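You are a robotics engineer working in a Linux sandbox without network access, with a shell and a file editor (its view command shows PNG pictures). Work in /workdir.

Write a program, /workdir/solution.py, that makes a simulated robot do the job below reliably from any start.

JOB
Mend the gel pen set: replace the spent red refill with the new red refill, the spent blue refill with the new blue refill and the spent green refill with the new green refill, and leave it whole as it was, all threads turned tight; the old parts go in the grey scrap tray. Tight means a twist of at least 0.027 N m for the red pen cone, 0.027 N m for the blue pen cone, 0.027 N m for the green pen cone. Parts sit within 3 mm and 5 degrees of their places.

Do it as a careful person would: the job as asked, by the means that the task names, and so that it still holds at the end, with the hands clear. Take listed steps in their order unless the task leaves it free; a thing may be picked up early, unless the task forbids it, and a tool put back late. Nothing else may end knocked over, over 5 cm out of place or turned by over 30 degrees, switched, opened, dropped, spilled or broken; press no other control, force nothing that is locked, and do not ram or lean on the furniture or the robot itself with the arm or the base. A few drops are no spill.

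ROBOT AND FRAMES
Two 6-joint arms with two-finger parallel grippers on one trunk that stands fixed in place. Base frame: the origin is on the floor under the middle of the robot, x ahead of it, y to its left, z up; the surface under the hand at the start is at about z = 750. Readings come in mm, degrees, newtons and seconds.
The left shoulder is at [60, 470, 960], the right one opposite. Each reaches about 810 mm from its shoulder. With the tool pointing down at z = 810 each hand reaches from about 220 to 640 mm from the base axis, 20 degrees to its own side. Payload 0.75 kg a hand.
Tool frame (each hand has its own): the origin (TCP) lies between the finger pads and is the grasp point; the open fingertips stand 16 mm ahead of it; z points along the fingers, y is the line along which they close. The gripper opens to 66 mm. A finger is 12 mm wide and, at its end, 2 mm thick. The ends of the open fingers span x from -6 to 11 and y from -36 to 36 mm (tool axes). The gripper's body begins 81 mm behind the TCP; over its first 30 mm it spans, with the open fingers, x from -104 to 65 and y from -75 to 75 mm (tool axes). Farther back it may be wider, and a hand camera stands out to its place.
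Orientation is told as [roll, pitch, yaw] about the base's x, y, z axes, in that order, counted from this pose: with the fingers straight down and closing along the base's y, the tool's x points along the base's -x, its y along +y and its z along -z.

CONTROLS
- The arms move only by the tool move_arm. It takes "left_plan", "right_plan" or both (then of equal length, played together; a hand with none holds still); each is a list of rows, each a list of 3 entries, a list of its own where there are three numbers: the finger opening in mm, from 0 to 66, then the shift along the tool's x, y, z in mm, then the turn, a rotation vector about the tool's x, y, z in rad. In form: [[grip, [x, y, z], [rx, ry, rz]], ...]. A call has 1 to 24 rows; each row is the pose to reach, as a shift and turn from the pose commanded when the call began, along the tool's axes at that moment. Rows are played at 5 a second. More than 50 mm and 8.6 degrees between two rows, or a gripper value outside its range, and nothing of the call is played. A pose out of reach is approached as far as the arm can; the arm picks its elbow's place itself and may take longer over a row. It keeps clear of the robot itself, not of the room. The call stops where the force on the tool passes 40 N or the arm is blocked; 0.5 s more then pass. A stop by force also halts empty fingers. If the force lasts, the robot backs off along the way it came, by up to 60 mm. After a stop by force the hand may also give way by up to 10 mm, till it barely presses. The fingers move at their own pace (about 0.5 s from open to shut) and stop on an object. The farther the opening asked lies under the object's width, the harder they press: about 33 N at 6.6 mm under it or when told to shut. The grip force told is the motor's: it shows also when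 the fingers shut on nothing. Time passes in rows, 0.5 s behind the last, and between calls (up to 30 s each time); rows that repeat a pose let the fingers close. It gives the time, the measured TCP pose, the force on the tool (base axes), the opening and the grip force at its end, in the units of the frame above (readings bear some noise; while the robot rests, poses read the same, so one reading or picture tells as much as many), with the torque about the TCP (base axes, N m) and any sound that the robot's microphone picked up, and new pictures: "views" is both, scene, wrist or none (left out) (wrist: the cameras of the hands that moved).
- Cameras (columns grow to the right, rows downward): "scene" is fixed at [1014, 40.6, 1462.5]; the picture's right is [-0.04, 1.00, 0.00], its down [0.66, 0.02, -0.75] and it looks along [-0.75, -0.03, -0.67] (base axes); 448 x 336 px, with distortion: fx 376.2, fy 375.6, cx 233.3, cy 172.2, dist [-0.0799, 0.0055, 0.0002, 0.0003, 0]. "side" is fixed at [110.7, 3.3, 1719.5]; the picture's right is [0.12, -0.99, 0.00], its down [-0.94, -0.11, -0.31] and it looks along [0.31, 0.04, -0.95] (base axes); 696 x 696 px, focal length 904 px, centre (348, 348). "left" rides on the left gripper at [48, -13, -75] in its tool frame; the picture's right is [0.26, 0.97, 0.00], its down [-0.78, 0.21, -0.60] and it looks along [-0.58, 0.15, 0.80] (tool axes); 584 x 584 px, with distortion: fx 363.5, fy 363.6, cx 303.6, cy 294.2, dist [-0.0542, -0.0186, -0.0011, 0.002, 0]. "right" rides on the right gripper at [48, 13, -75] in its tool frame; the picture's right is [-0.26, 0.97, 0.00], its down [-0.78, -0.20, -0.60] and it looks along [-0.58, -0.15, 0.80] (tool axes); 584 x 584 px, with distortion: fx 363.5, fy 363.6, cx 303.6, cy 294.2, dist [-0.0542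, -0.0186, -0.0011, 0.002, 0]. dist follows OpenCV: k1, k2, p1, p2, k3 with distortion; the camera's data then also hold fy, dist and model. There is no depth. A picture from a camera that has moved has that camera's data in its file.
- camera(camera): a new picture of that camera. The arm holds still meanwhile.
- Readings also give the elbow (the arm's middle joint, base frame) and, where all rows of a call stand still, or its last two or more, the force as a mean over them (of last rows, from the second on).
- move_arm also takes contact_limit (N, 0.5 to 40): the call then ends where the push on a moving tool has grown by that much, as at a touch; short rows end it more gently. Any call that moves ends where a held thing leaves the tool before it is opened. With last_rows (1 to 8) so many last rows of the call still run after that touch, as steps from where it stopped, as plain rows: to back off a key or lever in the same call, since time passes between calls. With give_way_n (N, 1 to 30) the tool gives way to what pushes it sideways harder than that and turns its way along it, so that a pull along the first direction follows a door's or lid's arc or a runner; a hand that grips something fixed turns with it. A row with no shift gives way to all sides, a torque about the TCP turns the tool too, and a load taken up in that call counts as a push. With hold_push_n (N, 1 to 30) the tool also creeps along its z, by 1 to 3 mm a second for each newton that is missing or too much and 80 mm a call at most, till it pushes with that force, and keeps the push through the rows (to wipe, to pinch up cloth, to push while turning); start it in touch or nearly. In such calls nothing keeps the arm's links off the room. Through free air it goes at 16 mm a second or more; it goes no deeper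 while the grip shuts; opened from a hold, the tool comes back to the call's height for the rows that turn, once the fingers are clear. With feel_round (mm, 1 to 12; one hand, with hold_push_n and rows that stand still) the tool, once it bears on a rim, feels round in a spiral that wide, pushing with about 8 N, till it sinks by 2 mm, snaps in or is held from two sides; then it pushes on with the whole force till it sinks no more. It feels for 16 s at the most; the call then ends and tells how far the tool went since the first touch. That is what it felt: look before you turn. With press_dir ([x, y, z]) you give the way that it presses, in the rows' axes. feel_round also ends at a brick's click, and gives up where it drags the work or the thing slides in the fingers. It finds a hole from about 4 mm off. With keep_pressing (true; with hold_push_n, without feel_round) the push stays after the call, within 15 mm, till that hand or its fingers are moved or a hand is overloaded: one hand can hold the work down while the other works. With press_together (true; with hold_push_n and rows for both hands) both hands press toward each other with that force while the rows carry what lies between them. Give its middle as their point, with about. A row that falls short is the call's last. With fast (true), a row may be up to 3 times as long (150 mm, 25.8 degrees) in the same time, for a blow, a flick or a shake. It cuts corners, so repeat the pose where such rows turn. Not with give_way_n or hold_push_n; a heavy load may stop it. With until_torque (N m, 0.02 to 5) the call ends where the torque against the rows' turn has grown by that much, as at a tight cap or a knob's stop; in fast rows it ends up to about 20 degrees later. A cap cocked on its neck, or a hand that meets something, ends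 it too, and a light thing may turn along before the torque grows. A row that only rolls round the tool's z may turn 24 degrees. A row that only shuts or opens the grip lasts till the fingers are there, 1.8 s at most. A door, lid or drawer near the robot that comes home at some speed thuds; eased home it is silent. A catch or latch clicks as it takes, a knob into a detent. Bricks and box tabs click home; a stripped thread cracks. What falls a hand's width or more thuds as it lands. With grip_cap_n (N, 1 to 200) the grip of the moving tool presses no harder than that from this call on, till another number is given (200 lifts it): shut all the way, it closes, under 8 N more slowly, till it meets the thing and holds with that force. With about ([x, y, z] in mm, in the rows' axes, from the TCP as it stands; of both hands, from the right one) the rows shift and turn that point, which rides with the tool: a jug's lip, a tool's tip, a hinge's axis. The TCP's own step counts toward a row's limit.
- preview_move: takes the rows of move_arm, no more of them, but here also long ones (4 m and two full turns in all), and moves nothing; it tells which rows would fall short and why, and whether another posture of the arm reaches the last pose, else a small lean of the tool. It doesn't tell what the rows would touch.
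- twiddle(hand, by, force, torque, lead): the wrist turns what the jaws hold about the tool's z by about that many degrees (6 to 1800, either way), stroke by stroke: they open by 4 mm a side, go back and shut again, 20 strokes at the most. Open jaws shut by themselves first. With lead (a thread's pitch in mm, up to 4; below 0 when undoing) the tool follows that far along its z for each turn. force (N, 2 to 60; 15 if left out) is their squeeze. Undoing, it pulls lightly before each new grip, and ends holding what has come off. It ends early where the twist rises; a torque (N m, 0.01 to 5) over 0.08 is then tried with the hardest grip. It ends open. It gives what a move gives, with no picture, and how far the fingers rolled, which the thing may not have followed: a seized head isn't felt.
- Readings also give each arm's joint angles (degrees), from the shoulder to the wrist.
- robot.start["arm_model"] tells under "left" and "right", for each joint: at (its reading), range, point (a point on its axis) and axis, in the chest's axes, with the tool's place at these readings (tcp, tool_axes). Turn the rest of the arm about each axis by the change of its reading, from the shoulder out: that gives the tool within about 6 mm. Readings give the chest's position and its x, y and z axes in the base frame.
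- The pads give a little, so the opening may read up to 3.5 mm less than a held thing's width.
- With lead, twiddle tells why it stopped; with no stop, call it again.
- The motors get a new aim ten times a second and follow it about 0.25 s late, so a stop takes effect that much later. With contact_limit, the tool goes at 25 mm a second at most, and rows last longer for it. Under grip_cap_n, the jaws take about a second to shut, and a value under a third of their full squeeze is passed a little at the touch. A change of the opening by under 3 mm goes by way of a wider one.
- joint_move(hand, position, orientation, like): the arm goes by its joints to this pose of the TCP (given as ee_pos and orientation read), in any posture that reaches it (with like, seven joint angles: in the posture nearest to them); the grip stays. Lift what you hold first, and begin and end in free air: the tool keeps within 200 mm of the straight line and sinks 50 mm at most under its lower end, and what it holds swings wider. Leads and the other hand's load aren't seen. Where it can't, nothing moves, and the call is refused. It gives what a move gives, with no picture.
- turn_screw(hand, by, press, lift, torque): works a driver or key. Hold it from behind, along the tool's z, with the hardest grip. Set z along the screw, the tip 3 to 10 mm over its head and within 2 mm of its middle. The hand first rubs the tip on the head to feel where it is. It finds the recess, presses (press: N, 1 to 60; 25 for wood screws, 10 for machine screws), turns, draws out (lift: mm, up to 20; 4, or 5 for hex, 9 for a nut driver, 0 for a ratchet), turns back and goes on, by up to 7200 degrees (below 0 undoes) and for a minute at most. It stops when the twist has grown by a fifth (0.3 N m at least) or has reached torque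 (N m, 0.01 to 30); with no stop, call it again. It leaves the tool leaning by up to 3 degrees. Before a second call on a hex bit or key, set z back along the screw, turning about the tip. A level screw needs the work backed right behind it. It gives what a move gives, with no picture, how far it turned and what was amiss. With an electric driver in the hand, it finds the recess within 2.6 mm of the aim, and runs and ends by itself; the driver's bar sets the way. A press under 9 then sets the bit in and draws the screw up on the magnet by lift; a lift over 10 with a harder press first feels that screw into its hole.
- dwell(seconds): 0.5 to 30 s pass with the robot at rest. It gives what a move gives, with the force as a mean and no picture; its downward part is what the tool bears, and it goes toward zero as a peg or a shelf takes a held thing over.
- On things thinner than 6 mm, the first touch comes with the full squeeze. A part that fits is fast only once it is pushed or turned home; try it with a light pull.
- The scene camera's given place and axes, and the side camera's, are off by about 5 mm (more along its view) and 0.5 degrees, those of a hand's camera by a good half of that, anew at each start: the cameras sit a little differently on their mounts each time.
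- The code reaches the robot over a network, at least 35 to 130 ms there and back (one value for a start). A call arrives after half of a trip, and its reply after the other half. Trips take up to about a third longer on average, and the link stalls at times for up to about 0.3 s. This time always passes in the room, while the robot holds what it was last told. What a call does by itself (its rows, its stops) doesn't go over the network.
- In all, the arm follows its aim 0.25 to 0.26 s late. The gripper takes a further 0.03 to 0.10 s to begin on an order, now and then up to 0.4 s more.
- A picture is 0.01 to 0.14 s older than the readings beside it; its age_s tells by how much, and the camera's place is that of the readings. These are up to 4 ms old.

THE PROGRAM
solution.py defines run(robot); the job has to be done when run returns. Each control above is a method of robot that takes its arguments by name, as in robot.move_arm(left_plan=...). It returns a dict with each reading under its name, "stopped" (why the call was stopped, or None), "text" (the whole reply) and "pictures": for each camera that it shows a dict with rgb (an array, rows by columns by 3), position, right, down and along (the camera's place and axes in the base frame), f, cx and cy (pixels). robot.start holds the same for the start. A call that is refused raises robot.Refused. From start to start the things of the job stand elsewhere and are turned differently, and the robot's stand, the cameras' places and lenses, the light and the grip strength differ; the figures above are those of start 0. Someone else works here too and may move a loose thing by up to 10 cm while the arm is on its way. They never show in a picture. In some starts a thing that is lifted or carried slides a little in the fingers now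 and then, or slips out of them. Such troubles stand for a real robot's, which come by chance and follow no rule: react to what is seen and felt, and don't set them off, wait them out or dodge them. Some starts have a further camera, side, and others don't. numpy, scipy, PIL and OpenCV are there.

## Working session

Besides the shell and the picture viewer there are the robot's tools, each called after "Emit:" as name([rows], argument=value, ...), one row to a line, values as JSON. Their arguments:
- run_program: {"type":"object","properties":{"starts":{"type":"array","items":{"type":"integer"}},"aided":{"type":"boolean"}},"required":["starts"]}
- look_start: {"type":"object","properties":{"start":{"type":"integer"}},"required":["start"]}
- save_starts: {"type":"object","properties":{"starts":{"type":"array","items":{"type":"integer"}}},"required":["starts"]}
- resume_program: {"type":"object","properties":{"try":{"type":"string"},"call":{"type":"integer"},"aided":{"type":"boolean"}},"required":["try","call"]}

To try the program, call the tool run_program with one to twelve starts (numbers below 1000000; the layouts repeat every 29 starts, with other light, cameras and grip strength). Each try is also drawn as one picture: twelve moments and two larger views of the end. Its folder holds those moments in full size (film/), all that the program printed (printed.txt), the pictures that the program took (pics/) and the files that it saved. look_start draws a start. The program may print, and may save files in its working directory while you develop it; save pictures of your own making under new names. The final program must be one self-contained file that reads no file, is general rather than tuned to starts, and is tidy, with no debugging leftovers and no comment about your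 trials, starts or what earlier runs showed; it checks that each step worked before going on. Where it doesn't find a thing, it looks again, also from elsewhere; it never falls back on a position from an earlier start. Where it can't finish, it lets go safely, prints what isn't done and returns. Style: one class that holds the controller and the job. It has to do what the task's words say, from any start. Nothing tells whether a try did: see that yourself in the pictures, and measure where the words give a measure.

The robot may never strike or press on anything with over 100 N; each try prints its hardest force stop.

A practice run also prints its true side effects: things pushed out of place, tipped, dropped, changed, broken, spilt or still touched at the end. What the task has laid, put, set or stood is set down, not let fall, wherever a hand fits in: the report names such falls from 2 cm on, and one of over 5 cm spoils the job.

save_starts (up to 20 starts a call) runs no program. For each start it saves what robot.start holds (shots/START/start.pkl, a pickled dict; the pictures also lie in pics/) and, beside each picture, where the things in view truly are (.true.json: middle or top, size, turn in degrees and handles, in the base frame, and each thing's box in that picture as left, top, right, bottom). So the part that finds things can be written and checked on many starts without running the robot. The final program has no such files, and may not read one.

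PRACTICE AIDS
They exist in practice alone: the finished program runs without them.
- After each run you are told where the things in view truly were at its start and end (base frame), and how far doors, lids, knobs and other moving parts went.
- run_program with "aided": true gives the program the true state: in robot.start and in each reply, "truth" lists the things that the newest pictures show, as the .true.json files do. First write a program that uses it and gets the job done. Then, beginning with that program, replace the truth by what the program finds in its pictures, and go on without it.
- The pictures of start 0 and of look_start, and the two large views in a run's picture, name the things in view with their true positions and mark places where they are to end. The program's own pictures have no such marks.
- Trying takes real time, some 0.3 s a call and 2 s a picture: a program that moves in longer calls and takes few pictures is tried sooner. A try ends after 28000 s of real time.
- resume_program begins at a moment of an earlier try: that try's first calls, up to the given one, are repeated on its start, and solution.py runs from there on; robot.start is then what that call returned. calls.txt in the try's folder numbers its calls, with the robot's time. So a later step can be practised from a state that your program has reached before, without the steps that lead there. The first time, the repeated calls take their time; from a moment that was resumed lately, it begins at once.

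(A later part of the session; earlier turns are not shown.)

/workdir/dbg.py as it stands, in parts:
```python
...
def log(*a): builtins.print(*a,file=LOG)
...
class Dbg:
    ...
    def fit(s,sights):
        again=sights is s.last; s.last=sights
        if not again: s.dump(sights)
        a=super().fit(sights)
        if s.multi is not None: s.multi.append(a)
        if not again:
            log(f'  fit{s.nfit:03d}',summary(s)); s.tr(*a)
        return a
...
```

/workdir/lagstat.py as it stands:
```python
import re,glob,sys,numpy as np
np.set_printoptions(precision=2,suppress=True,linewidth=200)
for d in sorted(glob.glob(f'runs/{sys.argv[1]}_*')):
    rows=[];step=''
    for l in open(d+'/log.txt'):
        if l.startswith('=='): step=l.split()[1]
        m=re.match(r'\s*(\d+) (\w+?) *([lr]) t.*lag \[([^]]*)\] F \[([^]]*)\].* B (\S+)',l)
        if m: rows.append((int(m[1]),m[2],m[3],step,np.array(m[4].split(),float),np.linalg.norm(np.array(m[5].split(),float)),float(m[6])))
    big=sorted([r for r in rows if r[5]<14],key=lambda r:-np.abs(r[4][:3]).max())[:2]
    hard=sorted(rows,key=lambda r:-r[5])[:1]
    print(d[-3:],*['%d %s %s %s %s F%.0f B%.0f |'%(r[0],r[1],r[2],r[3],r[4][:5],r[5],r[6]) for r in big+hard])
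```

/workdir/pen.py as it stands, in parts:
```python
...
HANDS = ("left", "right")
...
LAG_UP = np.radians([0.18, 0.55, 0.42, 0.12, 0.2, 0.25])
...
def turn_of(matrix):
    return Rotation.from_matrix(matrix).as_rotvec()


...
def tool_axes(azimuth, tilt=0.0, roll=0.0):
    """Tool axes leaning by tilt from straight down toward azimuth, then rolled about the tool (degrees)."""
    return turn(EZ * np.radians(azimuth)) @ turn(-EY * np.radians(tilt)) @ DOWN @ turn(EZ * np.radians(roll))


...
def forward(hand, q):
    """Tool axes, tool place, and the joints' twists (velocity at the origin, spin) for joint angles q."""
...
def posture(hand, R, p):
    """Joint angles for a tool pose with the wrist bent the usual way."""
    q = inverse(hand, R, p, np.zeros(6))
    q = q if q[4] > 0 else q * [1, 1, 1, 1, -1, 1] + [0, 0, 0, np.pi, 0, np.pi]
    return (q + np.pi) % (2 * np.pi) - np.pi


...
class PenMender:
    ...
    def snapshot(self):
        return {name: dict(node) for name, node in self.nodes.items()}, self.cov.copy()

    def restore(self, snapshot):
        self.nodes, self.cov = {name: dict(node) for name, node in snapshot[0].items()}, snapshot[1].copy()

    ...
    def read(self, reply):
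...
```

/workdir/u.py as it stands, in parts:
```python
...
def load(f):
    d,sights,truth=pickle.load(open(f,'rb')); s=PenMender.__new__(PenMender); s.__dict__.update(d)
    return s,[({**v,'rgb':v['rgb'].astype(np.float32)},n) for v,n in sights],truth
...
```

```bash
cd /workdir && python lagstat.py 037 | cut -c1-260; grep -n "^==\| r t" runs/037_start172/log.txt | sed 's/ F \[[^]]*\]//;s/ T \[[^]]*\]//' | awk '/==/{if(last)print last; print; last=""; next}{last=$0}' | cut -c1-150 | grep -v "^[0-9]*:==" | tail -32
```

```text
172 924 move r scrap [ 0.2  1.8 -3.1 -1.7  2.2] F4 B-3 | 925 swing r scrap [ 0.8  2.8 -1.8 -1.   1.7] F7 B0 | 1127 move l cap_on [-0.2 -0.9 -0.1  0.2  0.3] F15 B-0 |
173 1104 swing r let_go [ 0.5  2.9 -1.8 -2.3  2.8] F7 B0 | 1093 move r put_back [-0.6  2.7  1.7 -0.1 -0.9] F6 B6 | 162 move r to_work [ 0.  -1.6  0.7 -0.1  0.3] F17 B-6 |
174 819 swing r scrap [ 0.8  2.9 -3.3 -1.1  2.6] F4 B-4 | 828 swing r scrap [ 1.   3.3 -2.6 -1.1  2.3] F7 B0 | 981 move l cap_on [-0.2 -1.1  0.3 -0.  -0.2] F14 B-0 |
175 829 swing l recover [ -0.1   8.1 -16.4   0.2   7.7] F9 B-1 | 657 swing l recover [  0.1   8.3 -16.3   0.1   7.8] F8 B1 | 1283 swing l recover [ 0.1 -0.2  0.8 -0.1 -0.8] F18 B-3 |
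176 826 swing r scrap [ 0.1  3.1 -3.3 -0.7  2.5] F4 B-4 | 835 swing r scrap [ 0.8  3.3 -2.7 -1.4  2.5] F8 B1 | 332 move r put_back [-0.3 -0.6  0.4  0.8 -0.5] F18 B-7 |
177 862 swing r scrap [ 0.9  2.7 -2.5 -1.5  2.2] F4 B-4 | 871 swing r scrap [ 0.8  2.5 -1.6 -1.3  1.9] F6 B1 | 1063 sink l cap_on [-0.   1.6  0.7 -0.  -0.1] F17 B14 |
178 2023 move r let_go [ -0.   38.4 -48.   -0.4  -9.9] F6 B4 | 2025 move r let_go [ -0.   38.3 -47.8  -0.6 -10.3] F4 B2 | 246 move l cone_on [-0.5  2.9  0.7 -0.3 -0.3] F33 B28 |
179 882 swing r scrap [ 0.9  2.8 -2.2 -1.   2.1] F4 B-2 | 1148 move r put_back [-0.   2.8  1.5  0.4 -0.6] F12 B6 | 157 move r to_work [ 0.2 -1.6  0.4  0.4 -0.1] F15 B-7 |
180 836 swing r scrap [ 0.4  2.7 -2.9 -0.9  2.2] F6 B-6 | 845 swing r scrap [ 0.5  2.8 -1.9 -1.   1.9] F8 B-0 | 608 roll l tighten [-0.   0.7  1.3 -0.  -0.6] F16 B14 |
181 888 swing r scrap [ 0.1  3.6 -3.  -0.8  2.8] F8 B-0 | 1130 swing r let_go [ 0.6  3.6 -2.4 -2.5  3.5] F6 B0 | 338 move r put_back [ 0.3  0.9  0.8 -0.2  0.3] F15 B5 |
182 1188 move r put_back [-0.1  3.7  0.7  0.  -0.5] F13 B8 | 1187 move r put_back [ 0.1  3.5  0.6  0.1 -0.7] F12 B5 | 438 move l park [-0.   1.2  0.1  0.2  0. ] F16 B15 |
183 973 move r to_work [ 0.2  2.8  0.8  1.1 -1.3] F9 B7 | 1045 swing r let_go [ 1.   2.8 -1.5 -2.   2.2] F8 B0 | 48 move l park [ 0.2  1.2  0.5  0.4 -0.5] F16 B13 |
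17: 10 swing  r t  17.1 p [ 258.9 -263.9 1123. ] lag [ 0.3  0.3 -0.2 -0.2  0.2  0.5] B 0.2 w 66.0 0.1  
30: 18 steer  r t  27.9 p [453.9  98.  853.3] lag [-0.2 -0.3 -0.1 -0.7  0.4  0.9] B -0.8 w 26.2 0.1  
42: 27 move   r t  38.4 p [323.7  63.5 846. ] lag [ 0.2  1.   0.4  0.5 -0.5  0.3] B 7.7 w 9.9 28.8  
94: 62 move   r t  70.9 p [324.4  64.7 846.4] lag [-0.1  0.8  0.6 -0.3 -0.1  0.7] B 6.5 w 9.9 29.1  
211:140 move   r t 160.6 p [453.4  99.4 854.4] lag [-0.1  0.6  0.8 -0.3 -0.1  0.5] B 6.2 w 9.7 29.1  
234:156 move   r t 175.7 p [ 381.2   98.5 1059.6] lag [-0.1 -1.2  0.3 -0.2  0.2  0.7] B -4.0 w 2.3 29.4  
248:168 swing  r t 200.8 p [ 268.4 -269.1 1125. ] lag [ 0.5  0.1 -0.3 -0.5  0.4  0.4] B 0.2 w 14.2 0.1  
261:175 steer  r t 210.6 p [454.3  98.8 854.4] lag [ 0.1 -0.5  0.2  0.2  0.7  0.3] B -0.4 w 26.3 0.0  
272:183 move   r t 219.8 p [322.9  65.4 847. ] lag [ 0.   1.   0.1  0.  -0.3  0.5] B 7.6 w 9.9 29.3  
491:340 move   r t 365.9 p [324.2  66.3 847.6] lag [-0.1  1.4  0.5  0.1 -0.4  0.7] B 5.6 w 9.9 28.7  
592:409 move   r t 431.9 p [454.9 100.2 855.3] lag [ 0.2  1.7  1.1  0.1 -0.2  0.7] B 5.8 w 9.8 29.0  
614:424 steer  r t 450.9 p [453.4  29.8 854.7] lag [0.  0.5 0.8 0.1 0.3 0.5] B -1.1 w 25.5 0.1  
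625:432 move   r t 460.1 p [324.1  63.7 847. ] lag [-0.1  1.6  0.3  0.3 -0.5  0.6] B 6.6 w 9.9 28.7  
673:463 move   r t 489.8 p [326.8  64.8 847.3] lag [ 0.1  1.6  0.7 -0.  -0.5  0.8] B 7.1 w 9.9 29.4  
773:530 move   r t 571.3 p [454.6  31.5 854.3] lag [ 0.1  2.   0.3  0.2 -0.6  0.3] B 8.3 w 10.1 29.0  
795:545 move   r t 586.0 p [ 380.7   30.1 1058.7] lag [-0.2  0.1  0.3  0.6 -0.3 -0.1] B -4.3 w 2.2 29.0  
809:557 swing  r t 610.3 p [ 264.5 -272.9 1122.9] lag [ 0.1  1.6 -0.9 -0.4  1.  -0.1] B 1.0 w 14.1 0.0  
823:565 steer  r t 620.8 p [452.3  29.9 854.5] lag [-0.   0.  -0.1  0.2  0.   0.2] B -5.2 w 26.3 0.0  
834:573 move   r t 629.9 p [323.5  65.2 847.4] lag [ 0.1  1.6  0.3 -0.3 -0.2  1.1] B 5.8 w 9.8 29.3  
1033:716 move   r t 768.7 p [325.5  65.2 847.8] lag [ 0.2  2.   0.7  0.1 -1.1  0.3] B 5.4 w 9.8 28.9  
1129:780 move   r t 830.2 p [453.3  30.9 856.8] lag [ 0.2  2.5  0.3 -0.   0.   0.5] B 5.6 w 9.8 29.3  
1149:793 steer  r t 847.3 p [452.5 -39.8 854.2] lag [-0.3  0.2  0.2 -0.2 -0.4 -0.4] B -6.4 w 25.7 0.0  
1160:801 move   r t 856.7 p [323.4  63.1 847.1] lag [ 0.2  2.1  0.7  0.1 -0.3  0.6] B 6.8 w 9.7 29.5  
1206:830 move   r t 885.0 p [324.2  65.2 848. ] lag [ 0.3  2.3  1.   0.4 -1.   0.6] B 7.3 w 9.7 28.7  
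1310:901 move   r t 970.3 p [454.  -38.6 855.5] lag [ 0.   2.3  0.4 -0.4 -0.1  0.3] B 6.0 w 9.6 28.9  
1329:913 move   r t 982.2 p [ 379.8  -37.8 1055.8] lag [-0.3  0.8 -0.2  1.  -0.6 -1.3] B -4.8 w 2.2 28.9  
1343:925 swing  r t1006.6 p [ 266.7 -276.2 1127.8] lag [ 0.8  2.8 -1.8 -1.   1.7  0.3] B 0.1 w 14.2 0.0  
1356:932 steer  r t1016.6 p [453.6 -39.4 854.1] lag [-0.2  1.4  0.3 -0.  -0.2 -0.4] B 0.8 w 26.4 0.2  
1367:940 move   r t1026.0 p [323.2  64.1 845.9] lag [ 0.3  2.   0.2  0.8 -0.9  0.3] B 6.2 w 9.7 29.4  
1575:1094 move   r t1170.4 p [325.8  65.6 846.4] lag [ 0.3  2.4  1.2  0.9 -1.   0.3] B 7.0 w 9.7 28.8  
1671:1158 move   r t1231.5 p [454.7 -37.8 854. ] lag [ 0.   2.6  0.3  0.7 -0.7 -0.7] B 6.1 w 9.8 29.5  
```

```bash
cd /workdir && cat > ups.py <<'E'
import sys,glob,pickle,numpy as np
from pen import *
np.set_printoptions(precision=1,suppress=True,linewidth=200,floatmode='fixed')
for f in sorted(glob.glob(f'runs/{sys.argv[1]}/state_*.pkl')):
    d,n=pickle.load(open(f,'rb'))
    out=[]
    for h in HANDS:
        a=d['arm'][h]; off=a['up']-LAG_UP
        R,p,_=forward(h,a['q']); R2,p2,_=forward(h,a['q']+off)
        out+=[p2-p,np.degrees(turn_of(R2@R.T))]
    print('%-18s%5d'%(f.split('state_')[1][:-4],n),*out)
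E
python ups.py 037_start172
```

```text
01_survey            11 [ 0.6 -0.7  1.0] [ 0.1 -0.4 -0.4] [ 2.3  4.3 -2.5] [-0.5  0.2 -0.2]
02_grip_barrel       19 [ 0.6 -0.7  1.0] [ 0.1 -0.4 -0.4] [ 0.9 -0.6  2.7] [ 0.5 -0.3  0.0]
03_to_work           30 [2.7 1.3 0.9] [-0.6 -0.2  0.0] [ 1.4 -0.1 -0.5] [ 0.1  0.3 -0.2]
04_uncap             46 [-0.2 -0.1  0.9] [-0.3 -0.2  0.2] [ 1.4 -0.1 -0.5] [ 0.1  0.3 -0.1]
05_park              56 [ 1.4  0.9 -1.9] [0.2 0.2 0.3] [ 1.4 -0.1 -0.5] [ 0.1  0.3 -0.1]
06_to_work           65 [-0.9 -0.9  1.5] [-0.5 -0.2 -0.0] [ 1.3 -0.4  1.2] [ 0.2  0.2 -0.1]
07_uncone            93 [-0.4 -0.9  2.4] [-0.4 -0.1  0.3] [ 1.3 -0.4  1.2] [ 0.2  0.2 -0.1]
08_park             104 [-0.5 -1.6 -1.5] [ 0.1  0.0 -0.1] [ 1.3 -0.4  1.2] [ 0.2  0.2 -0.1]
09_put_back         144 [-0.3 -0.3  1.6] [ 0.2 -0.3 -0.1] [ 0.6 -0.8  2.2] [ 0.1 -0.3 -0.1]
10_draw_spent       156 [-0.3 -0.3  1.6] [ 0.2 -0.3 -0.1] [ 2.1 -1.5  3.9] [ 0.7 -0.0 -0.3]
11_scrap            169 [ 1.4 -1.6  0.2] [ 0.2 -0.1  0.1] [ 2.2  2.6 -1.1] [-0.6  0.1 -0.0]
12_grip_barrel      176 [ 1.4 -1.6  0.2] [ 0.2 -0.1  0.1] [-2.0 -0.0  2.2] [ 0.3 -0.1 -0.1]
13_to_work          186 [ 1.1 -0.1  1.6] [-0.3 -0.4 -0.1] [-1.6  1.3 -1.3] [ 0.4  0.2 -0.1]
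14_fetch_refill     199 [ 0.8 -0.9  1.6] [ 0.1 -0.4  0.1] [-1.6  1.3 -1.3] [ 0.4  0.2 -0.1]
15_insert           259 [ 0.5 -1.2  2.7] [-0.6 -0.1  0.2] [-1.6  1.3 -1.3] [ 0.4  0.2 -0.1]
16_cone_on          310 [-0.5 -2.2  2.4] [-0.7 -0.4  0.1] [-1.6  1.3 -1.3] [ 0.4  0.2 -0.1]
17_tighten          334 [ 0.5 -1.4  2.6] [-0.7 -0.4 -0.1] [-1.6  1.3 -1.3] [ 0.4  0.2 -0.1]
18_to_work          343 [ 1.3 -0.2  2.3] [-0.3 -0.1 -0.7] [-1.6 -1.6 -6.1] [-0.3  0.3  0.1]
19_cap_on           386 [ 1.1 -2.2  1.3] [-0.2 -0.1 -1.0] [-1.6 -1.6 -6.1] [-0.3  0.3  0.1]
20_put_back         413 [ 3.6 -2.0 -0.7] [ 0.3 -0.4 -0.8] [ -1.7  -2.6 -12.4] [-0.9  0.7 -0.1]
21_grip_barrel      425 [ 4.4 -1.0 -1.9] [ 0.4  0.0 -0.7] [ -1.4  -4.0 -10.6] [-0.8  0.6 -0.1]
22_to_work          435 [ 2.6 -1.8  2.0] [-0.1 -0.4 -0.9] [  0.3  -5.1 -11.6] [-1.2  0.8  0.0]
23_uncap            447 [ 0.4 -1.2  0.4] [-0.2 -0.2 -0.6] [  0.3  -5.1 -11.6] [-1.2  0.8  0.0]
24_park             456 [ 3.4 -1.3 -3.6] [ 0.1  0.2 -0.8] [  0.3  -5.1 -11.6] [-1.2  0.8  0.0]
25_to_work          466 [ 0.5 -1.8  0.4] [-0.2 -0.1 -0.7] [ 1.1 -4.5 -9.0] [-0.8  0.9 -0.4]
26_uncone           493 [ 0.8 -3.0  1.7] [-0.5 -0.3 -0.6] [ 1.1 -4.5 -9.1] [-0.8  0.9 -0.4]
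27_park             504 [ 1.2 -1.2 -0.7] [ 0.2  0.2 -0.8] [ 1.1 -4.5 -9.1] [-0.8  0.9 -0.4]
28_put_back         534 [ 2.5 -3.9  1.3] [-0.1 -0.4 -0.9] [ -2.3  -1.8 -12.7] [-0.8  0.6  0.3]
29_draw_spent       545 [ 4.9 -2.5  0.9] [-0.1 -0.4 -0.4] [  3.1   0.9 -11.6] [-1.1  0.7 -0.2]
30_scrap            558 [ 4.5 -0.9 -1.3] [ 0.5  0.3 -0.5] [ 4.9  3.6 -3.4] [-1.4  0.8  0.0]
31_grip_barrel      566 [ 4.5 -0.9 -1.3] [ 0.5  0.3 -0.5] [ -0.0  -1.1 -10.5] [-0.7  0.5 -0.0]
32_to_work          576 [ 0.3 -2.1 -0.4] [-0.2 -0.2 -0.7] [ -1.1  -2.1 -11.6] [-1.2  0.8  0.1]
33_fetch_refill     589 [ 6.8 -2.7  1.6] [ 0.7 -0.3 -0.9] [ -1.1  -2.1 -11.6] [-1.2  0.8  0.1]
34_insert           650 [-0.1 -1.1  1.2] [-0.3 -0.0 -0.7] [ -1.1  -2.1 -11.6] [-1.2  0.8  0.1]
35_cone_on          685 [ 0.6 -0.6  0.2] [-0.2 -0.2 -0.7] [ -1.1  -2.1 -11.6] [-1.2  0.8  0.1]
36_tighten          709 [-0.2 -1.3  0.1] [-0.2  0.0 -0.7] [ -1.1  -2.1 -11.6] [-1.2  0.8  0.1]
37_to_work          719 [0.3 0.8 1.2] [-0.0 -0.2 -0.4] [ -2.0  -4.0 -14.3] [-1.4  1.1  0.1]
38_cap_on           755 [ 1.2 -1.5  2.3] [ 0.0 -0.2 -0.5] [ -2.0  -4.0 -14.3] [-1.4  1.0  0.1]
39_put_back         784 [ 1.5 -3.3  1.1] [ 0.1 -0.5 -0.5] [ -4.0  -2.1 -19.2] [-2.0  1.0  0.4]
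40_grip_barrel      794 [ 3.2 -1.8 -0.9] [ 0.4 -0.0 -0.3] [ -1.7  -4.2 -16.5] [-2.1  1.0  0.2]
41_to_work          804 [ 1.9  0.3 -0.1] [-0.1 -0.4 -0.2] [ -1.4  -5.2 -17.5] [-1.7  1.3 -0.0]
42_uncap            815 [ 1.1 -1.0 -0.1] [-0.0 -0.0 -0.5] [ -1.4  -5.2 -17.5] [-1.7  1.3 -0.0]
43_park             823 [ 2.2 -0.3 -2.5] [ 0.4  0.1 -0.4] [ -1.4  -5.2 -17.5] [-1.7  1.3 -0.0]
44_to_work          833 [0.4 0.6 0.1] [-0.2 -0.3 -0.5] [ -3.4  -3.5 -16.5] [-1.7  1.3  0.1]
45_uncone           867 [-0.3 -1.3  0.4] [-0.1 -0.1 -0.4] [ -3.4  -3.5 -16.5] [-1.7  1.3  0.1]
46_park             876 [ 1.6  2.2 -2.7] [ 0.2  0.1 -0.3] [ -3.4  -3.5 -16.5] [-1.7  1.3  0.1]
47_put_back         905 [ 1.3 -2.5  2.1] [ 0.1 -0.3 -0.6] [ -2.5  -3.7 -17.3] [-2.0  0.8  0.1]
48_draw_spent       913 [ 1.3 -2.5  2.1] [ 0.1 -0.3 -0.6] [  4.3   2.8 -16.0] [-2.1  1.1 -0.1]
49_scrap            926 [ 3.0 -1.4 -0.5] [ 0.5 -0.3 -0.4] [3.8 4.0 1.1] [-1.7  0.4  0.0]
50_grip_barrel      933 [ 3.0 -1.4 -0.5] [ 0.5 -0.3 -0.4] [ -2.1  -3.1 -17.6] [-2.0  1.0  0.2]
51_to_work          943 [ 1.9 -2.3  0.9] [-0.1 -0.2 -0.5] [ -1.6  -4.2 -17.4] [-1.9  1.3  0.0]
52_fetch_refill     956 [ 4.3 -1.6  1.1] [ 0.4 -0.4 -0.4] [ -1.6  -4.2 -17.4] [-1.9  1.3  0.0]
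53_insert           992 [ 0.4 -2.6  1.8] [-0.2 -0.2 -0.2] [ -1.6  -4.2 -17.4] [-1.9  1.3  0.0]
54_cone_on         1054 [ 0.9 -0.3  1.7] [-0.2 -0.1 -0.3] [ -1.6  -4.2 -17.4] [-1.9  1.3  0.0]
55_tighten         1088 [ 2.1 -1.0  2.2] [-0.1 -0.2 -0.4] [ -1.6  -4.2 -17.4] [-1.9  1.3  0.0]
56_to_work         1097 [ 1.1 -0.9  0.1] [-0.2 -0.2 -0.7] [ -1.7  -6.4 -21.7] [-2.4  1.4 -0.2]
57_cap_on          1134 [ 0.8 -3.1  2.3] [-0.2 -0.1 -0.5] [ -1.7  -6.4 -21.7] [-2.4  1.4 -0.2]
58_put_back        1162 [ 1.8 -0.9  0.1] [ 0.1 -0.2 -0.5] [ -2.3  -5.6 -23.3] [-2.9  1.5 -0.1]
59_let_go          1169 [ 3.2 -1.4 -1.6] [ 0.7  0.2 -0.3] [ 2.2  2.9 -2.9] [-2.3  0.7  0.1]
```

```bash
cd /workdir && grep -n " r t" runs/037_start172/log.txt | awk -F: '$1>470 && $1<600' | sed 's/ T \[[^]]*\]//' | cut -c1-170; cat runs/038_*/printed.txt | cut -c1-400 | head -60
```

```text
487:336 move   r t 361.9 p [324.9  67.5 857.7] lag [-0.1 -0.4  0.8 -0.4 -0.1  0.4] F [ 2.5  5.9 -7.5] B -6.7 w 9.9 28.8  
488:337 move   r t 362.9 p [323.9  65.7 851.6] lag [-0.1  1.3  0.7 -0.1 -0.3  0.5] F [0.5 1.1 2.6] B 2.7 w 9.9 29.0  
489:338 move   r t 363.9 p [324.   65.7 850.9] lag [-0.1  1.6 -0.1  0.2  0.   0.3] F [-2.5 -5.8  4.2] B 3.3 w 9.9 28.7  
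490:339 move   r t 364.9 p [325.1  65.5 849.8] lag [ 0.1  1.5  0.1 -0.4  0.1  0.9] F [-1.3 -6.   4.4] B 3.0 w 9.9 28.7  
491:340 move   r t 365.9 p [324.2  66.3 847.6] lag [-0.1  1.4  0.5  0.1 -0.4  0.7] F [-2.6 -5.9  7.1] B 5.6 w 9.9 28.7  
561:388 move   r t 408.1 p [324.9  68.  911.5] lag [ 0.1 -0.3  0.7  0.5 -0.3  0.2] F [ 3.   6.9 -7. ] B -6.2 w 9.8 29.2  
562:389 move   r t 409.9 p [457.2  96.8 912.9] lag [ 0.3  1.5 -0.4  0.2 -0.  -0.1] F [-3.9 -8.3  4.3] B 3.8 w 9.8 28.5  
570:395 move   r t 420.6 p [449.9 102.2 899. ] lag [ 0.2  1.4 -0.   0.2  0.2  0.3] F [-3.1 -8.2  3.2] B 2.3 w 9.8 28.8  
573:397 move   r t 421.8 p [452.7  98.5 895.7] lag [-0.1  0.7  0.6  0.   0.2  0.2] F [0.7 0.  0.1] B -0.0 w 9.8 28.8  
578:399 sink   r t 422.8 p [453.4  97.6 891.4] lag [ 0.1  1.1  0.5 -0.2 -0.1  0.3] F [-4.7 -9.7  3.5] B 2.7 w 9.8 29.0  
579:400 sink   r t 423.6 p [453.3  97.8 891.1] lag [ 0.1  1.3  0.5 -0.2 -0.1  0.3] F [-1.5 -2.9  3.2] B 2.7 w 9.8 28.8  
580:401 sink   r t 424.3 p [453.   97.8 889.7] lag [ 0.1  1.3  0.5  0.  -0.1  0.1] F [-1.7 -1.5  3.5] B 3.6 w 9.8 29.5  
581:402 sink   r t 425.1 p [453.   97.6 887.8] lag [ 0.1  1.3  0.5  0.1 -0.2  0.1] F [-1.1 -3.5  4. ] B 3.6 w 9.8 29.4  
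582:403 move   r t 426.1 p [454.2  99.4 881.6] lag [ 0.1  1.4  0.2 -0.3  0.2  0.7] F [ -5.3 -10.4   3.1] B 1.9 w 9.8 28.1  
588:405 move   r t 428.5 p [453.7 100.  859. ] lag [0.3 1.3 0.1 0.1 0.2 0.4] F [-3.7 -8.8  4.6] B 3.0 w 9.8 28.7  
589:406 move   r t 429.3 p [453.7  99.5 855.1] lag [0.1 1.2 0.9 0.1 0.3 0.3] F [0.6 0.8 3. ] B 2.9 w 9.8 28.7  
590:407 move   r t 430.1 p [453.6  99.4 855.1] lag [ 0.1  1.5  0.5 -0.1  0.2  0.5] F [-3.5 -6.7  5.4] B 4.1 w 9.8 28.9  
591:408 move   r t 430.9 p [454.8 100.  855.3] lag [ 0.1  1.4  0.5 -0.2  0.1  0.7] F [-3.9 -9.3  6.8] B 5.0 w 9.9 28.6  
592:409 move   r t 431.9 p [454.9 100.2 855.3] lag [ 0.2  1.7  1.1  0.1 -0.2  0.7] F [-2.1 -3.7  6.4] B 5.8 w 9.8 29.0  
tilt 84.75944831627542 [324.53  64.29 843.22] joints [  73.34   47.44  102.46 -150.39   56.51  162.77]
0 ['stopped', 'text', 't', 'chest position', 'chest axes', 'pictures']
[]
2 ['stopped', 'text', 't', 'chest position', 'chest axes', 'pictures']
[]
4 ['stopped', 'text', 't', 'chest position', 'chest axes', 'pictures']
[]
6 ['stopped', 'text', 't', 'chest position', 'chest axes', 'pictures']
[]
t: 337.8
left_ee_pos: [260.8, 147.7, 1037.1]
left_orientation: [0.8, 0.5, -7.6]
left_force: [-2.9, 5.3, -2.6]
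left_ft_torque: [-0.09, -0.13, 0.0]
left_width: 21.9
left_grip_force: 0.0
left_joint angles: [58.1, 4.7, 0.0, 88.6, -0.1, 87.7, 50.4]
left_elbow: [102.2, 399.7, 1254.1]
right_ee_pos: [307.5, 73.9, 836.6]
right_orientation: [-31.4, -83.7, 80.6]
right_force: [-2.4, -4.9, 5.0]
right_ft_torque: [-0.14, 0.11, 0.01]
right_width: 9.5
right_grip_force: 27.9
right_joint angles: [73.4, 48.0, 0.0, 102.5, -151.1, 58.0, 162.8]
right_elbow: [133.9, -217.7, 1119.6]
right joints allow a turn about the tool's z of: [10.0, 0.0]
chest position: [0.0, 0.2, 960.1]
chest axes: [[1.0, 0.0, 0.0], [0.0, 1.0, 0.0], [0.0, 0.0, 1.0]]
t: 338.8
left_ee_pos: [260.8, 147.6, 1037.2]
left_orientation: [0.8, 0.5, -7.6]
left_force: [-2.8, 5.3, -2.0]
left_ft_torque: [-0.12, -0.16, 0.0]
left_width: 21.9
left_grip_force: 0.1
left_joint angles: [58.1, 4.7, 0.0, 88.6, -0.1, 87.7, 50.4]
left_elbow: [102.2, 399.7, 1254.1]
right_ee_pos: [307.0,
330 70 40 ['ok', 'ok', 'ok', 'ok', 'ok', 'short', 'short']
every row is in reach
right hand would fall short: row 1 (row 1: the arm would meet the robot's body; short by 11.0 mm and 3.0 degrees; no clear posture reaches the last pose from here; it does with the tool turned by [-7.0, 8.0, -11.0] degrees about the base axes)
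330 70 45 ['ok', 'ok', 'ok', 'ok', 'ok', 'short', 'short']
330 70 50 ['ok', 'ok', 'ok', 'ok', 'ok', 'ok', 'short']
330 70 55 ['ok', 'ok', 'ok', 'ok', 'ok', 'ok', 'ok']
345 70 40 ['ok', 'ok', 'ok', 'ok', 'ok', 'ok', 'short']
345 70 45 ['ok', 'ok', 'ok', 'ok', 'ok', 'ok', 'short']
345 70 50 ['ok', 'ok', 'ok', 'ok', 'ok', 'ok', 'ok']
345 70 55 ['ok', 'ok', 'ok', 'ok', 'ok', 'ok', 'ok']
330 50 40 ['ok', 'ok', 'ok', 'ok', 'ok', 'short', 'short']
330 50 45 ['ok', 'ok', 'ok', 'ok', 'ok', 'short', 'short']
330 50 50 ['ok', 'ok', 'ok', 'ok', 'ok', 'ok', 'short']
330 50 55 ['ok', 'ok', 'ok', 'ok', 'ok', 'ok', 'ok']
360 70 40 ['ok', 'ok', 'ok', 'ok', 'ok', 'ok', 'short']
360 70 45 ['ok', 'ok', 'ok', 'ok', 'ok', 'ok', 'ok']
360 70 50 ['ok', 'ok', 'ok', 'ok', 'ok', 'ok', 'ok']
360 70 55 ['ok', 'ok', 'ok', 'ok', 'ok', 'ok', 'ok']
```

```bash
cd /workdir && grep -h " l t" runs/037_start175/log.txt | awk '$1>=654 && $1<=664' | sed 's/ T \[[^]]*\]//' | cut -c1-170; python - <<'E'
import re,glob,numpy as np
for d in sorted(glob.glob('/workdir/runs/03[3-7]_*')):
    L=[l for l in open(d+'/log.txt') if re.match(r'\s*\d+ \w+? *[lr] t',l)]
    k=0
    for i,l in enumerate(L):
        lag=np.array(re.search(r'lag \[([^]]*)\]',l)[1].split(),float)
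        if abs(lag).max()>5 and not d.endswith(('178','175')) and k<2:
            k+=1; print(d[-12:],re.sub(r' T \[[^]]*\]','',l)[:150].rstrip())
E
```

```text
655 swing  l t1022.3 p [ 401.4  357.7 1037.9] lag [-0.4  0.3  0.1  0.9  0.2 -0.6] F [1.1 0.3 2.4] B 1.6 w 65.7 0.1  
657 swing  l t1027.0 p [ 272.6  -51.9 1037.5] lag [  0.1   8.3 -16.3   0.1   7.8   0.4] F [-1.9  7.8  0. ] B 0.7 w 65.7 0.1  
659 swing  l t1030.5 p [ 275.9   88.2 1040.1] lag [ 0.3 -0.6 -0.3 -0.3  0.1  0.3] F [  5.3 -10.9   3.5] B 0.7 w 65.7 0.0  
661 swing  l t1032.7 p [ 259.   190.4 1041.3] lag [ 0.1 -0.7  0.1  0.1  0.3 -0.1] F [ 5.1 -7.1  2.2] B -0.5 w 65.7 0.1  
663 swing  l t1034.8 p [ 283.7  254.6 1041. ] lag [ 0.2 -0.5 -0.   0.3  0.3 -0.1] F [ 3.2 -6.1  2.9] B 0.5 w 65.7 0.2  
033_start131 187 swing  r t 227.2 p [350.8  -0.7 964.1] lag [-0.2  4.4 -8.5  0.   3.9 -0.6] F [-4.2 -7.  -0.7] B -0.5 w 1.9 33.1
033_start131 541 swing  r t 584.1 p [360.4  -0.2 957.4] lag [ -0.1  11.9 -22.4  -0.5  11.8  -1.1] F [4.8 7.6 3. ] B 2.7 w 1.9 33.0
034_start124 860 move   r t 852.6 p [324.9  66.1 848.6] lag [ 0.   6.  -1.1 -1.2  5.6  1.4] F [-1.8 -6.1  7.4] B 5.8 w 9.9 24.0
034_start124 863 move   r t 854.2 p [325.3  66.7 847.8] lag [ 0.   8.  -2.2 -2.2  9.4  2. ] F [-0.3 -5.   5.4] B 4.1 w 9.9 24.8
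035_start160 153 move   r t 185.7 p [339.7   2.5 934. ] lag [  0.1   2.8 -10.3  -0.    6.1  -0.2] F [ 8.1 14.  -0.2] B 0.4 w 14.0 0.1
035_start160 524 swing  r t 564.1 p [359.7  -4.9 953. ] lag [  0.1  11.  -23.   -0.   12.9  -0.6] F [3.7 7.1 3.2] B 3.0 w 2.6 31.9
035_start161 145 swing  r t 175.0 p [ 277.    53.6 1025.5] lag [ -0.1   7.8 -17.9   0.2   8.9  -0.7] F [-0.7 -1.9 -3.2] B -2.8 w 2.2 27.0
035_start162 165 swing  r t 193.6 p [ 277.6   49.9 1037.3] lag [ -0.1  10.1 -20.   -0.    9.8  -1. ] F [ -2.2 -10.4  -1.1] B -0.0 w 2.1 32.9
035_start162 762 swing  l t 827.8 p [477.3  82.2 947.9] lag [-0.3  2.9 -5.4  0.5  2.5  1.2] F [-11.4  10.7  -2.1] B -2.7 w 23.1 0.1
035_start165 149 swing  r t 180.6 p [ 279.6   53.5 1022.7] lag [ -0.2   8.2 -19.    0.2   9.3  -0.5] F [ 0.3 -0.2 -4.3] B -3.9 w 2.2 27.2
035_start166 149 swing  r t 193.8 p [ 280.2   53.9 1021.8] lag [  0.1   7.5 -17.9  -0.    9.1  -0.2] F [ 3.7 13.1  1.7] B -0.2 w 1.9 32.8
035_start166 847 swing  r t1005.0 p [ 274.2   48.6 1040.9] lag [ -0.3  14.  -25.    0.4  13.1  -0.7] F [2.6 5.7 4.4] B 3.1 w 2.0 33.8
035_start170 492 swing  r t 588.0 p [ 273.8   53.6 1024.5] lag [ -0.7  10.2 -21.    0.6  10.7  -0.5] F [ 5.2 14.8  3.3] B 1.0 w 2.2 27.2
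035_start170 849 swing  r t 999.4 p [ 272.4   51.6 1033.5] lag [ -1.   13.3 -25.1   0.6  13.   -0.9] F [ 6.4 16.   5.8] B 3.1 w 2.2 26.8
035_start171 180 swing  r t 211.2 p [ 275.2   54.6 1022.1] lag [ -0.4   9.4 -21.9  -0.2  11.2  -1.7] F [ 6.2 20.   4.7] B 2.1 w 2.1 32.8
```

```bash
cd /workdir && ls shots | tr '\n' ' '; cat /tmp/x/cam.py u.py; sed -n 1,22p runs/037_start175/log.txt | cut -c1-200; ls runs/037_start175 | grep -v "^fit\|^state" ; ls runs/037_start175/pics | head -8
```

```text
0 1 10 11 12 13 14 15 16 17 18 19 2 20 21 22 23 24 25 26 27 28 3 4 5 6 7 8 9 import sys; sys.path.insert(0,'/workdir')
from u import *
import re
for d in sorted(glob.glob('runs/037_*'))+sorted(glob.glob('runs/035_*')):
    L=open(d+'/log.txt').read()
    cal=re.findall(r'R:righ (\d+/\d+)',L)
    m=re.search(r'== draw_spent.*?fit(\d+)',L,re.S)
    s,sights,truth=load(f'{d}/fit{m[1]}.pkl'); s.fit(sights); v=sights[1][0]
    n=s.nodes['right camera']; sd=np.sqrt(np.diag(s.cov)[n['at']])[:3]
    rows,off,found,nrm,u=s.measure(v,'right',12)
    nl=s.nodes['left camera']
    print(d[-3:],cal,'R cam',n['p'].round(1),'sd',sd.round(1),'L cam',nl['p'].round(1),'finger off',[ '%.1f'%np.median(off[a:b][found[a:b]]) if found[a:b].any() else '-' for a,b in ((0,8),(8,22),(22,34),(34,42),(42,56),(56,68))], 'w',s.arm['right']['width'])
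import pickle,glob,sys
from dbg import *
def load(f):
    d,sights,truth=pickle.load(open(f,'rb')); s=PenMender.__new__(PenMender); s.__dict__.update(d)
    return s,[({**v,'rgb':v['rgb'].astype(np.float32)},n) for v,n in sights],truth
def draw(f,k=0,out=None):
    s,sights,truth=load(f); s.fit(sights); return overlay(s,sights[k][0])
== survey
  seektray 0.13 [ 498. -226.] -90
  seektray 0.10 [ 378. -286.] 6
  seektray 0.12 [504. 360.] -75
  seektray 0.30 [ 390. -304.] 0
  1 swing  l t   5.2 p [ 331.8   57.5 1037.4] lag [-0.4  0.4  0.1  0.  -0.1 -0. ] F [ 0.2 -1.   3.8] T [0.16, 0.18, 0.05] B 3.2 w 66.0 0.0  
  fit001 L:stan 74/84 L:rbarr 30/34 L:rcap 19/24 L:bbarr 21/21 L:gbarr 30/34
  fit002 L:left 65/68
  3 swing  l t   8.1 p [ 262.   161.4 1043.6] lag [-0.2 -0.2 -0.2 -0.3  0.1 -0. ] F [ 3.9 -7.3  3.2] T [0.15, 0.0, 0.02] B 0.9 w 66.0 0.0  
  fit003 L:rrefi 51/54
  fit004 L:brefi 51/54
  fit005 L:grefi 51/54
  8 swing  l t  15.9 p [ 300.   257.6 1007.9] lag [ 0.2  0.4  0.3 -0.1  0.1 -0.2] F [-1.2  0.9  0.6] T [-0.09, -0.2, -0.06] B 1.5 w 66.0 0.1  
  9 swing  r t  18.2 p [ 348.  -110.3 1035.6] lag [ 0.   0.2 -0.6  0.2 -0.2  0.1] F [-5.9 -7.7 -2.2] T [-0.21, 0.22, -0.06] B -1.2 w 65.9 0.0  
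  fit006 R:stan 74/84 R:rbarr 30/34 R:bbarr 29/34 R:bcap 22/24 R:gbarr 29/34 R:gcap 21/24
  fit007 R:righ 58/68
 11 swing  r t  21.6 p [ 269.  -362.8 1125.9] lag [ 0.5 -0.2  0.4  0.   0.4  0.7] F [3.5 4.1 3.5] T [0.02, -0.2, -0.07] B 0.9 w 65.9 0.3  
  seektray 0.30 [ 400. -296.] 3
  tray008 2541 [-0.11 -0.1  -0.1  -0.06] [0.   0.02 0.  ]
MARK 01_survey call 12
== grip_barrel red
 13 swing  r t  27.9 p [404.  -24.2 958.5] lag [-0.1 -0.  -0.3  0.  -0.6  0.4] F [-4.8 -6.9  2.2] T [0.09, -0.15, -0.22] B 2.2 w 26.0 0.1  
calls.txt
film
film.png
log.txt
pics
printed.txt
solution.py
000_left.json
000_left.png
000_right.json
000_right.png
000_scene.json
000_scene.png
000_side.json
000_side.png
```

```bash
cd /workdir && cat runs/037_start175/pics/000_left.json | head -c 600; cat > caltest.py <<'E'
import json,re,itertools
from u import *
def pic(d,h):
    j=json.load(open(f'{d}/pics/000_{h}.json')); rgb=np.asarray(Image.open(f'{d}/pics/000_{h}.png').convert('RGB'),np.float32)
    return dict(camera=h+' camera',rgb=rgb,dist=np.array(j['dist'],float),f=np.array([j['f'],j.get('fy',j['f'])]),c=np.array([j['cx'],j['cy']]))
for d in sorted(glob.glob('runs/03[3-7]_*')):
    if not glob.glob(d+'/fit100.pkl'): continue
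    L=open(d+'/log.txt').read()
    late,_,_=load(sorted(glob.glob(d+'/fit*.pkl'))[-1])
    out=[]
    for h,tag in (('left','L:left'),('right','R:righ')):
        s,_,_=load(d+'/fit001.pkl'); k=re.search(r'fit(\d+) '+tag,L)[1]; v2=load(f'{d}/fit{k}.pkl')[1][0][0]; v1=pic(d,h)
        before=s.snapshot(); res=[]
        for views in ([v1],[v2],[v1,v2]):
            s.restore(before); n=s.fit([(v,[h]) for v in views])[h]; res.append('%d %.1f'%(n,np.linalg.norm(s.nodes[h+' camera']['p']-late.nodes[h+' camera']['p'])))
        out.append(' | '.join(res)+' off %.1f'%np.linalg.norm(s.nodes[h+' camera']['p']-before[0][h+' camera']['p']))
    print(d[5:8],d[-3:],'   L ',out[0],'   R ',out[1])
E
python caltest.py
```

```text
{"position": [221.9, 90.7, 1170.5], "right": [-0.2515, 0.9677, 0.0162], "down": [0.7814, 0.1932, 0.5935], "along": [0.5713, 0.1618, -0.8047], "f": 363.5, "cx": 303.6, "cy": 294.2, "fy": 363.6, "dist": [-0.0542, -0.0186, -0.0011, 0.002, 0], "model": "radial", "age_s": 0.017}033 131    L  67 0.6 | 63 0.5 | 130 0.5 off 5.7    R  65 0.5 | 64 0.5 | 129 0.5 off 3.9
033 139    L  68 0.3 | 64 0.4 | 133 0.3 off 1.4    R  68 0.5 | 68 0.4 | 136 0.5 off 5.8
034 118    L  68 0.2 | 67 0.2 | 135 0.2 off 2.9    R  68 0.5 | 68 0.7 | 136 0.6 off 2.5
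034 122    L  68 0.6 | 68 0.3 | 136 0.3 off 2.6    R  67 0.3 | 67 0.2 | 135 0.3 off 1.9
034 124    L  68 0.4 | 66 0.3 | 134 0.3 off 4.1    R  68 0.9 | 66 0.8 | 134 0.9 off 6.2
034 125    L  54 0.6 | 67 0.5 | 122 0.5 off 1.3    R  63 0.4 | 68 0.4 | 131 0.4 off 5.2
034 145    L  65 0.2 | 65 0.2 | 130 0.2 off 2.1    R  68 0.6 | 68 0.5 | 136 0.6 off 0.9
034 148    L  68 0.4 | 65 0.3 | 134 0.3 off 3.1    R  68 0.7 | 65 0.7 | 133 0.7 off 2.5
034 150    L  68 0.4 | 67 0.3 | 135 0.3 off 2.8    R  64 0.9 | 67 0.5 | 132 0.6 off 3.4
034 152    L  67 0.4 | 64 0.4 | 130 0.4 off 3.5    R  66 0.8 | 66 0.9 | 132 0.8 off 1.5
034 155    L  64 0.4 | 68 0.4 | 132 0.4 off 2.7    R  68 1.1 | 66 1.1 | 135 1.0 off 10.2
034 157    L  61 0.3 | 67 0.2 | 128 0.2 off 2.4    R  64 0.5 | 66 0.4 | 131 0.4 off 1.2
035 160    L  66 0.4 | 67 0.5 | 133 0.4 off 7.6    R  65 0.8 | 66 0.8 | 130 0.7 off 6.4
035 161    L  64 0.4 | 65 0.4 | 129 0.4 off 1.9    R  68 0.9 | 64 0.8 | 132 0.8 off 4.0
035 162    L  66 0.3 | 67 0.4 | 133 0.3 off 6.4    R  68 0.9 | 67 0.8 | 135 0.8 off 5.5
035 163    L  67 0.2 | 66 0.3 | 133 0.2 off 2.1    R  66 1.0 | 67 0.7 | 134 0.7 off 4.3
035 164    L  68 0.3 | 68 0.3 | 136 0.3 off 1.7    R  67 1.1 | 67 1.2 | 134 1.0 off 3.9
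035 165    L  66 0.3 | 64 0.4 | 130 0.3 off 5.2    R  68 0.9 | 67 0.9 | 135 0.9 off 4.9
035 166    L  64 0.5 | 66 0.4 | 130 0.4 off 5.1    R  66 0.3 | 66 0.2 | 132 0.3 off 1.9
035 167    L  67 0.3 | 67 0.3 | 134 0.2 off 4.3    R  68 0.9 | 64 1.0 | 133 0.9 off 6.9
035 168    L  68 0.4 | 65 0.5 | 133 0.5 off 5.2    R  67 0.5 | 68 0.4 | 136 0.5 off 3.1
035 169    L  68 0.6 | 65 0.5 | 133 0.5 off 3.7    R  65 0.8 | 67 0.7 | 132 0.8 off 4.4
035 170    L  68 0.7 | 58 7.9 | 135 0.6 off 9.8    R  68 0.9 | 65 0.9 | 133 0.8 off 5.0
035 171    L  67 0.3 | 68 0.5 | 134 0.4 off 2.6    R  68 1.2 | 66 1.0 | 134 0.9 off 2.9
037 172    L  68 0.3 | 68 0.4 | 136 0.3 off 5.4    R  68 0.5 | 67 0.4 | 135 0.5 off 2.2
037 173    L  68 0.4 | 66 0.6 | 134 0.5 off 6.1    R  68 1.0 | 67 0.9 | 134 0.9 off 2.0
037 174    L  62 0.3 | 64 0.2 | 126 0.4 off 1.9    R  68 1.0 | 68 1.0 | 136 0.9 off 7.4
037 175    L  63 1.0 | 65 1.0 | 128 0.9 off 6.0    R  68 10.3 | 64 10.3 | 132 10.3 off 4.4
037 176    L  65 0.5 | 66 0.5 | 131 0.4 off 4.6    R  68 0.7 | 66 0.9 | 134 0.6 off 2.8
037 177    L  67 0.8 | 68 0.8 | 134 0.8 off 3.4    R  68 1.3 | 67 1.3 | 135 1.3 off 1.9
037 178    L  64 0.2 | 66 0.3 | 130 0.2 off 1.1    R  67 0.8 | 67 1.0 | 134 0.8 off 4.6
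037 179    L  68 0.2 | 64 0.3 | 132 0.2 off 4.0    R  68 0.5 | 67 0.4 | 135 0.4 off 7.8
037 180    L  68 0.1 | 63 0.2 | 132 0.3 off 3.8    R  65 0.3 | 64 0.4 | 130 0.4 off 1.8
037 181    L  67 0.6 | 63 0.7 | 130 0.7 off 5.4    R  66 0.7 | 68 0.6 | 134 0.5 off 2.6
037 182    L  65 0.2 | 67 0.2 | 132 0.3 off 8.0    R  68 0.5 | 68 0.5 | 136 0.5 off 2.8
037 183    L  67 0.4 | 67 0.3 | 133 0.3 off 5.4    R  68 0.9 | 65 0.9 | 133 0.8 off 4.4
```

```bash
cd /workdir && python - <<'E'
from u import *
import json
for az in (45,49,52):
  for x in (330,348):
    for t in (78,82,88):
        R=tool_axes(az,t); print(az,x,t,np.degrees(posture('right',R,np.array([x,70,841.])-R@PADS)).round(0))
for n in range(29):
    j=json.load(open(glob.glob(f'shots/{n}/pics/*scene.true.json')[0]))
    T=j if isinstance(j,list) else j.get('things')
    print(n,[(t['name'].replace(' refill','').replace(' pen',''),[round(v) for v in t.get('centre',t.get('top'))[:2]]) for t in T if t['name'].startswith('new') or 'stand' in t['name'] or 'tray' in t['name']]) if n in (0,1,2,3,15) else 0
E
```

```text
45 330 78 [  72.   43.  103. -144.   49.  160.]
45 330 82 [  73.   45.  103. -146.   55.  163.]
45 330 88 [  73.   49.  102. -148.   63.  165.]
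45 348 78 [  70.   44.  102. -146.   48.  161.]
45 348 82 [  70.   46.  102. -148.   53.  163.]
45 348 88 [  70.   49.  101. -151.   61.  166.]
49 330 78 [  71.   43.  105. -151.   48.  165.]
49 330 82 [  71.   45.  105. -153.   54.  167.]
49 330 88 [  71.   48.  104. -155.   62.  169.]
49 348 78 [  68.   43.  103. -154.   47.  166.]
49 348 82 [  68.   45.  103. -156.   53.  167.]
49 348 88 [  69.   49.  102. -158.   61.  169.]
52 330 78 [  69.   42.  106. -157.   48.  168.]
52 330 82 [  69.   44.  106. -159.   54.  169.]
52 330 88 [  69.   48.  105. -160.   62.  171.]
52 348 78 [  67.   43.  104. -160.   46.  169.]
52 348 82 [  67.   45.  104. -161.   52.  170.]
52 348 88 [  67.   48.  103. -163.   61.  172.]
0 [('new red', [400, 200]), ('new blue', [400, 300]), ('new green', [400, 250]), ('grey scrap tray', [390, -205])]
1 [('new red', [400, 100]), ('new blue', [400, 200]), ('new green', [400, 150]), ('grey scrap tray', [390, -305])]
2 [('new red', [400, 250]), ('new blue', [400, 350]), ('new green', [400, 300]), ('grey scrap tray', [390, -155])]
3 [('new red', [400, 200]), ('new blue', [400, 300]), ('new green', [400, 250]), ('grey scrap tray', [390, -205]), ('pen stand', [460, 30])]
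15 [('new red', [400, 100]), ('new blue', [400, 200]), ('new green', [400, 150]), ('grey scrap tray', [348, -63]), ('grey scrap tray', [348, -63])]
```

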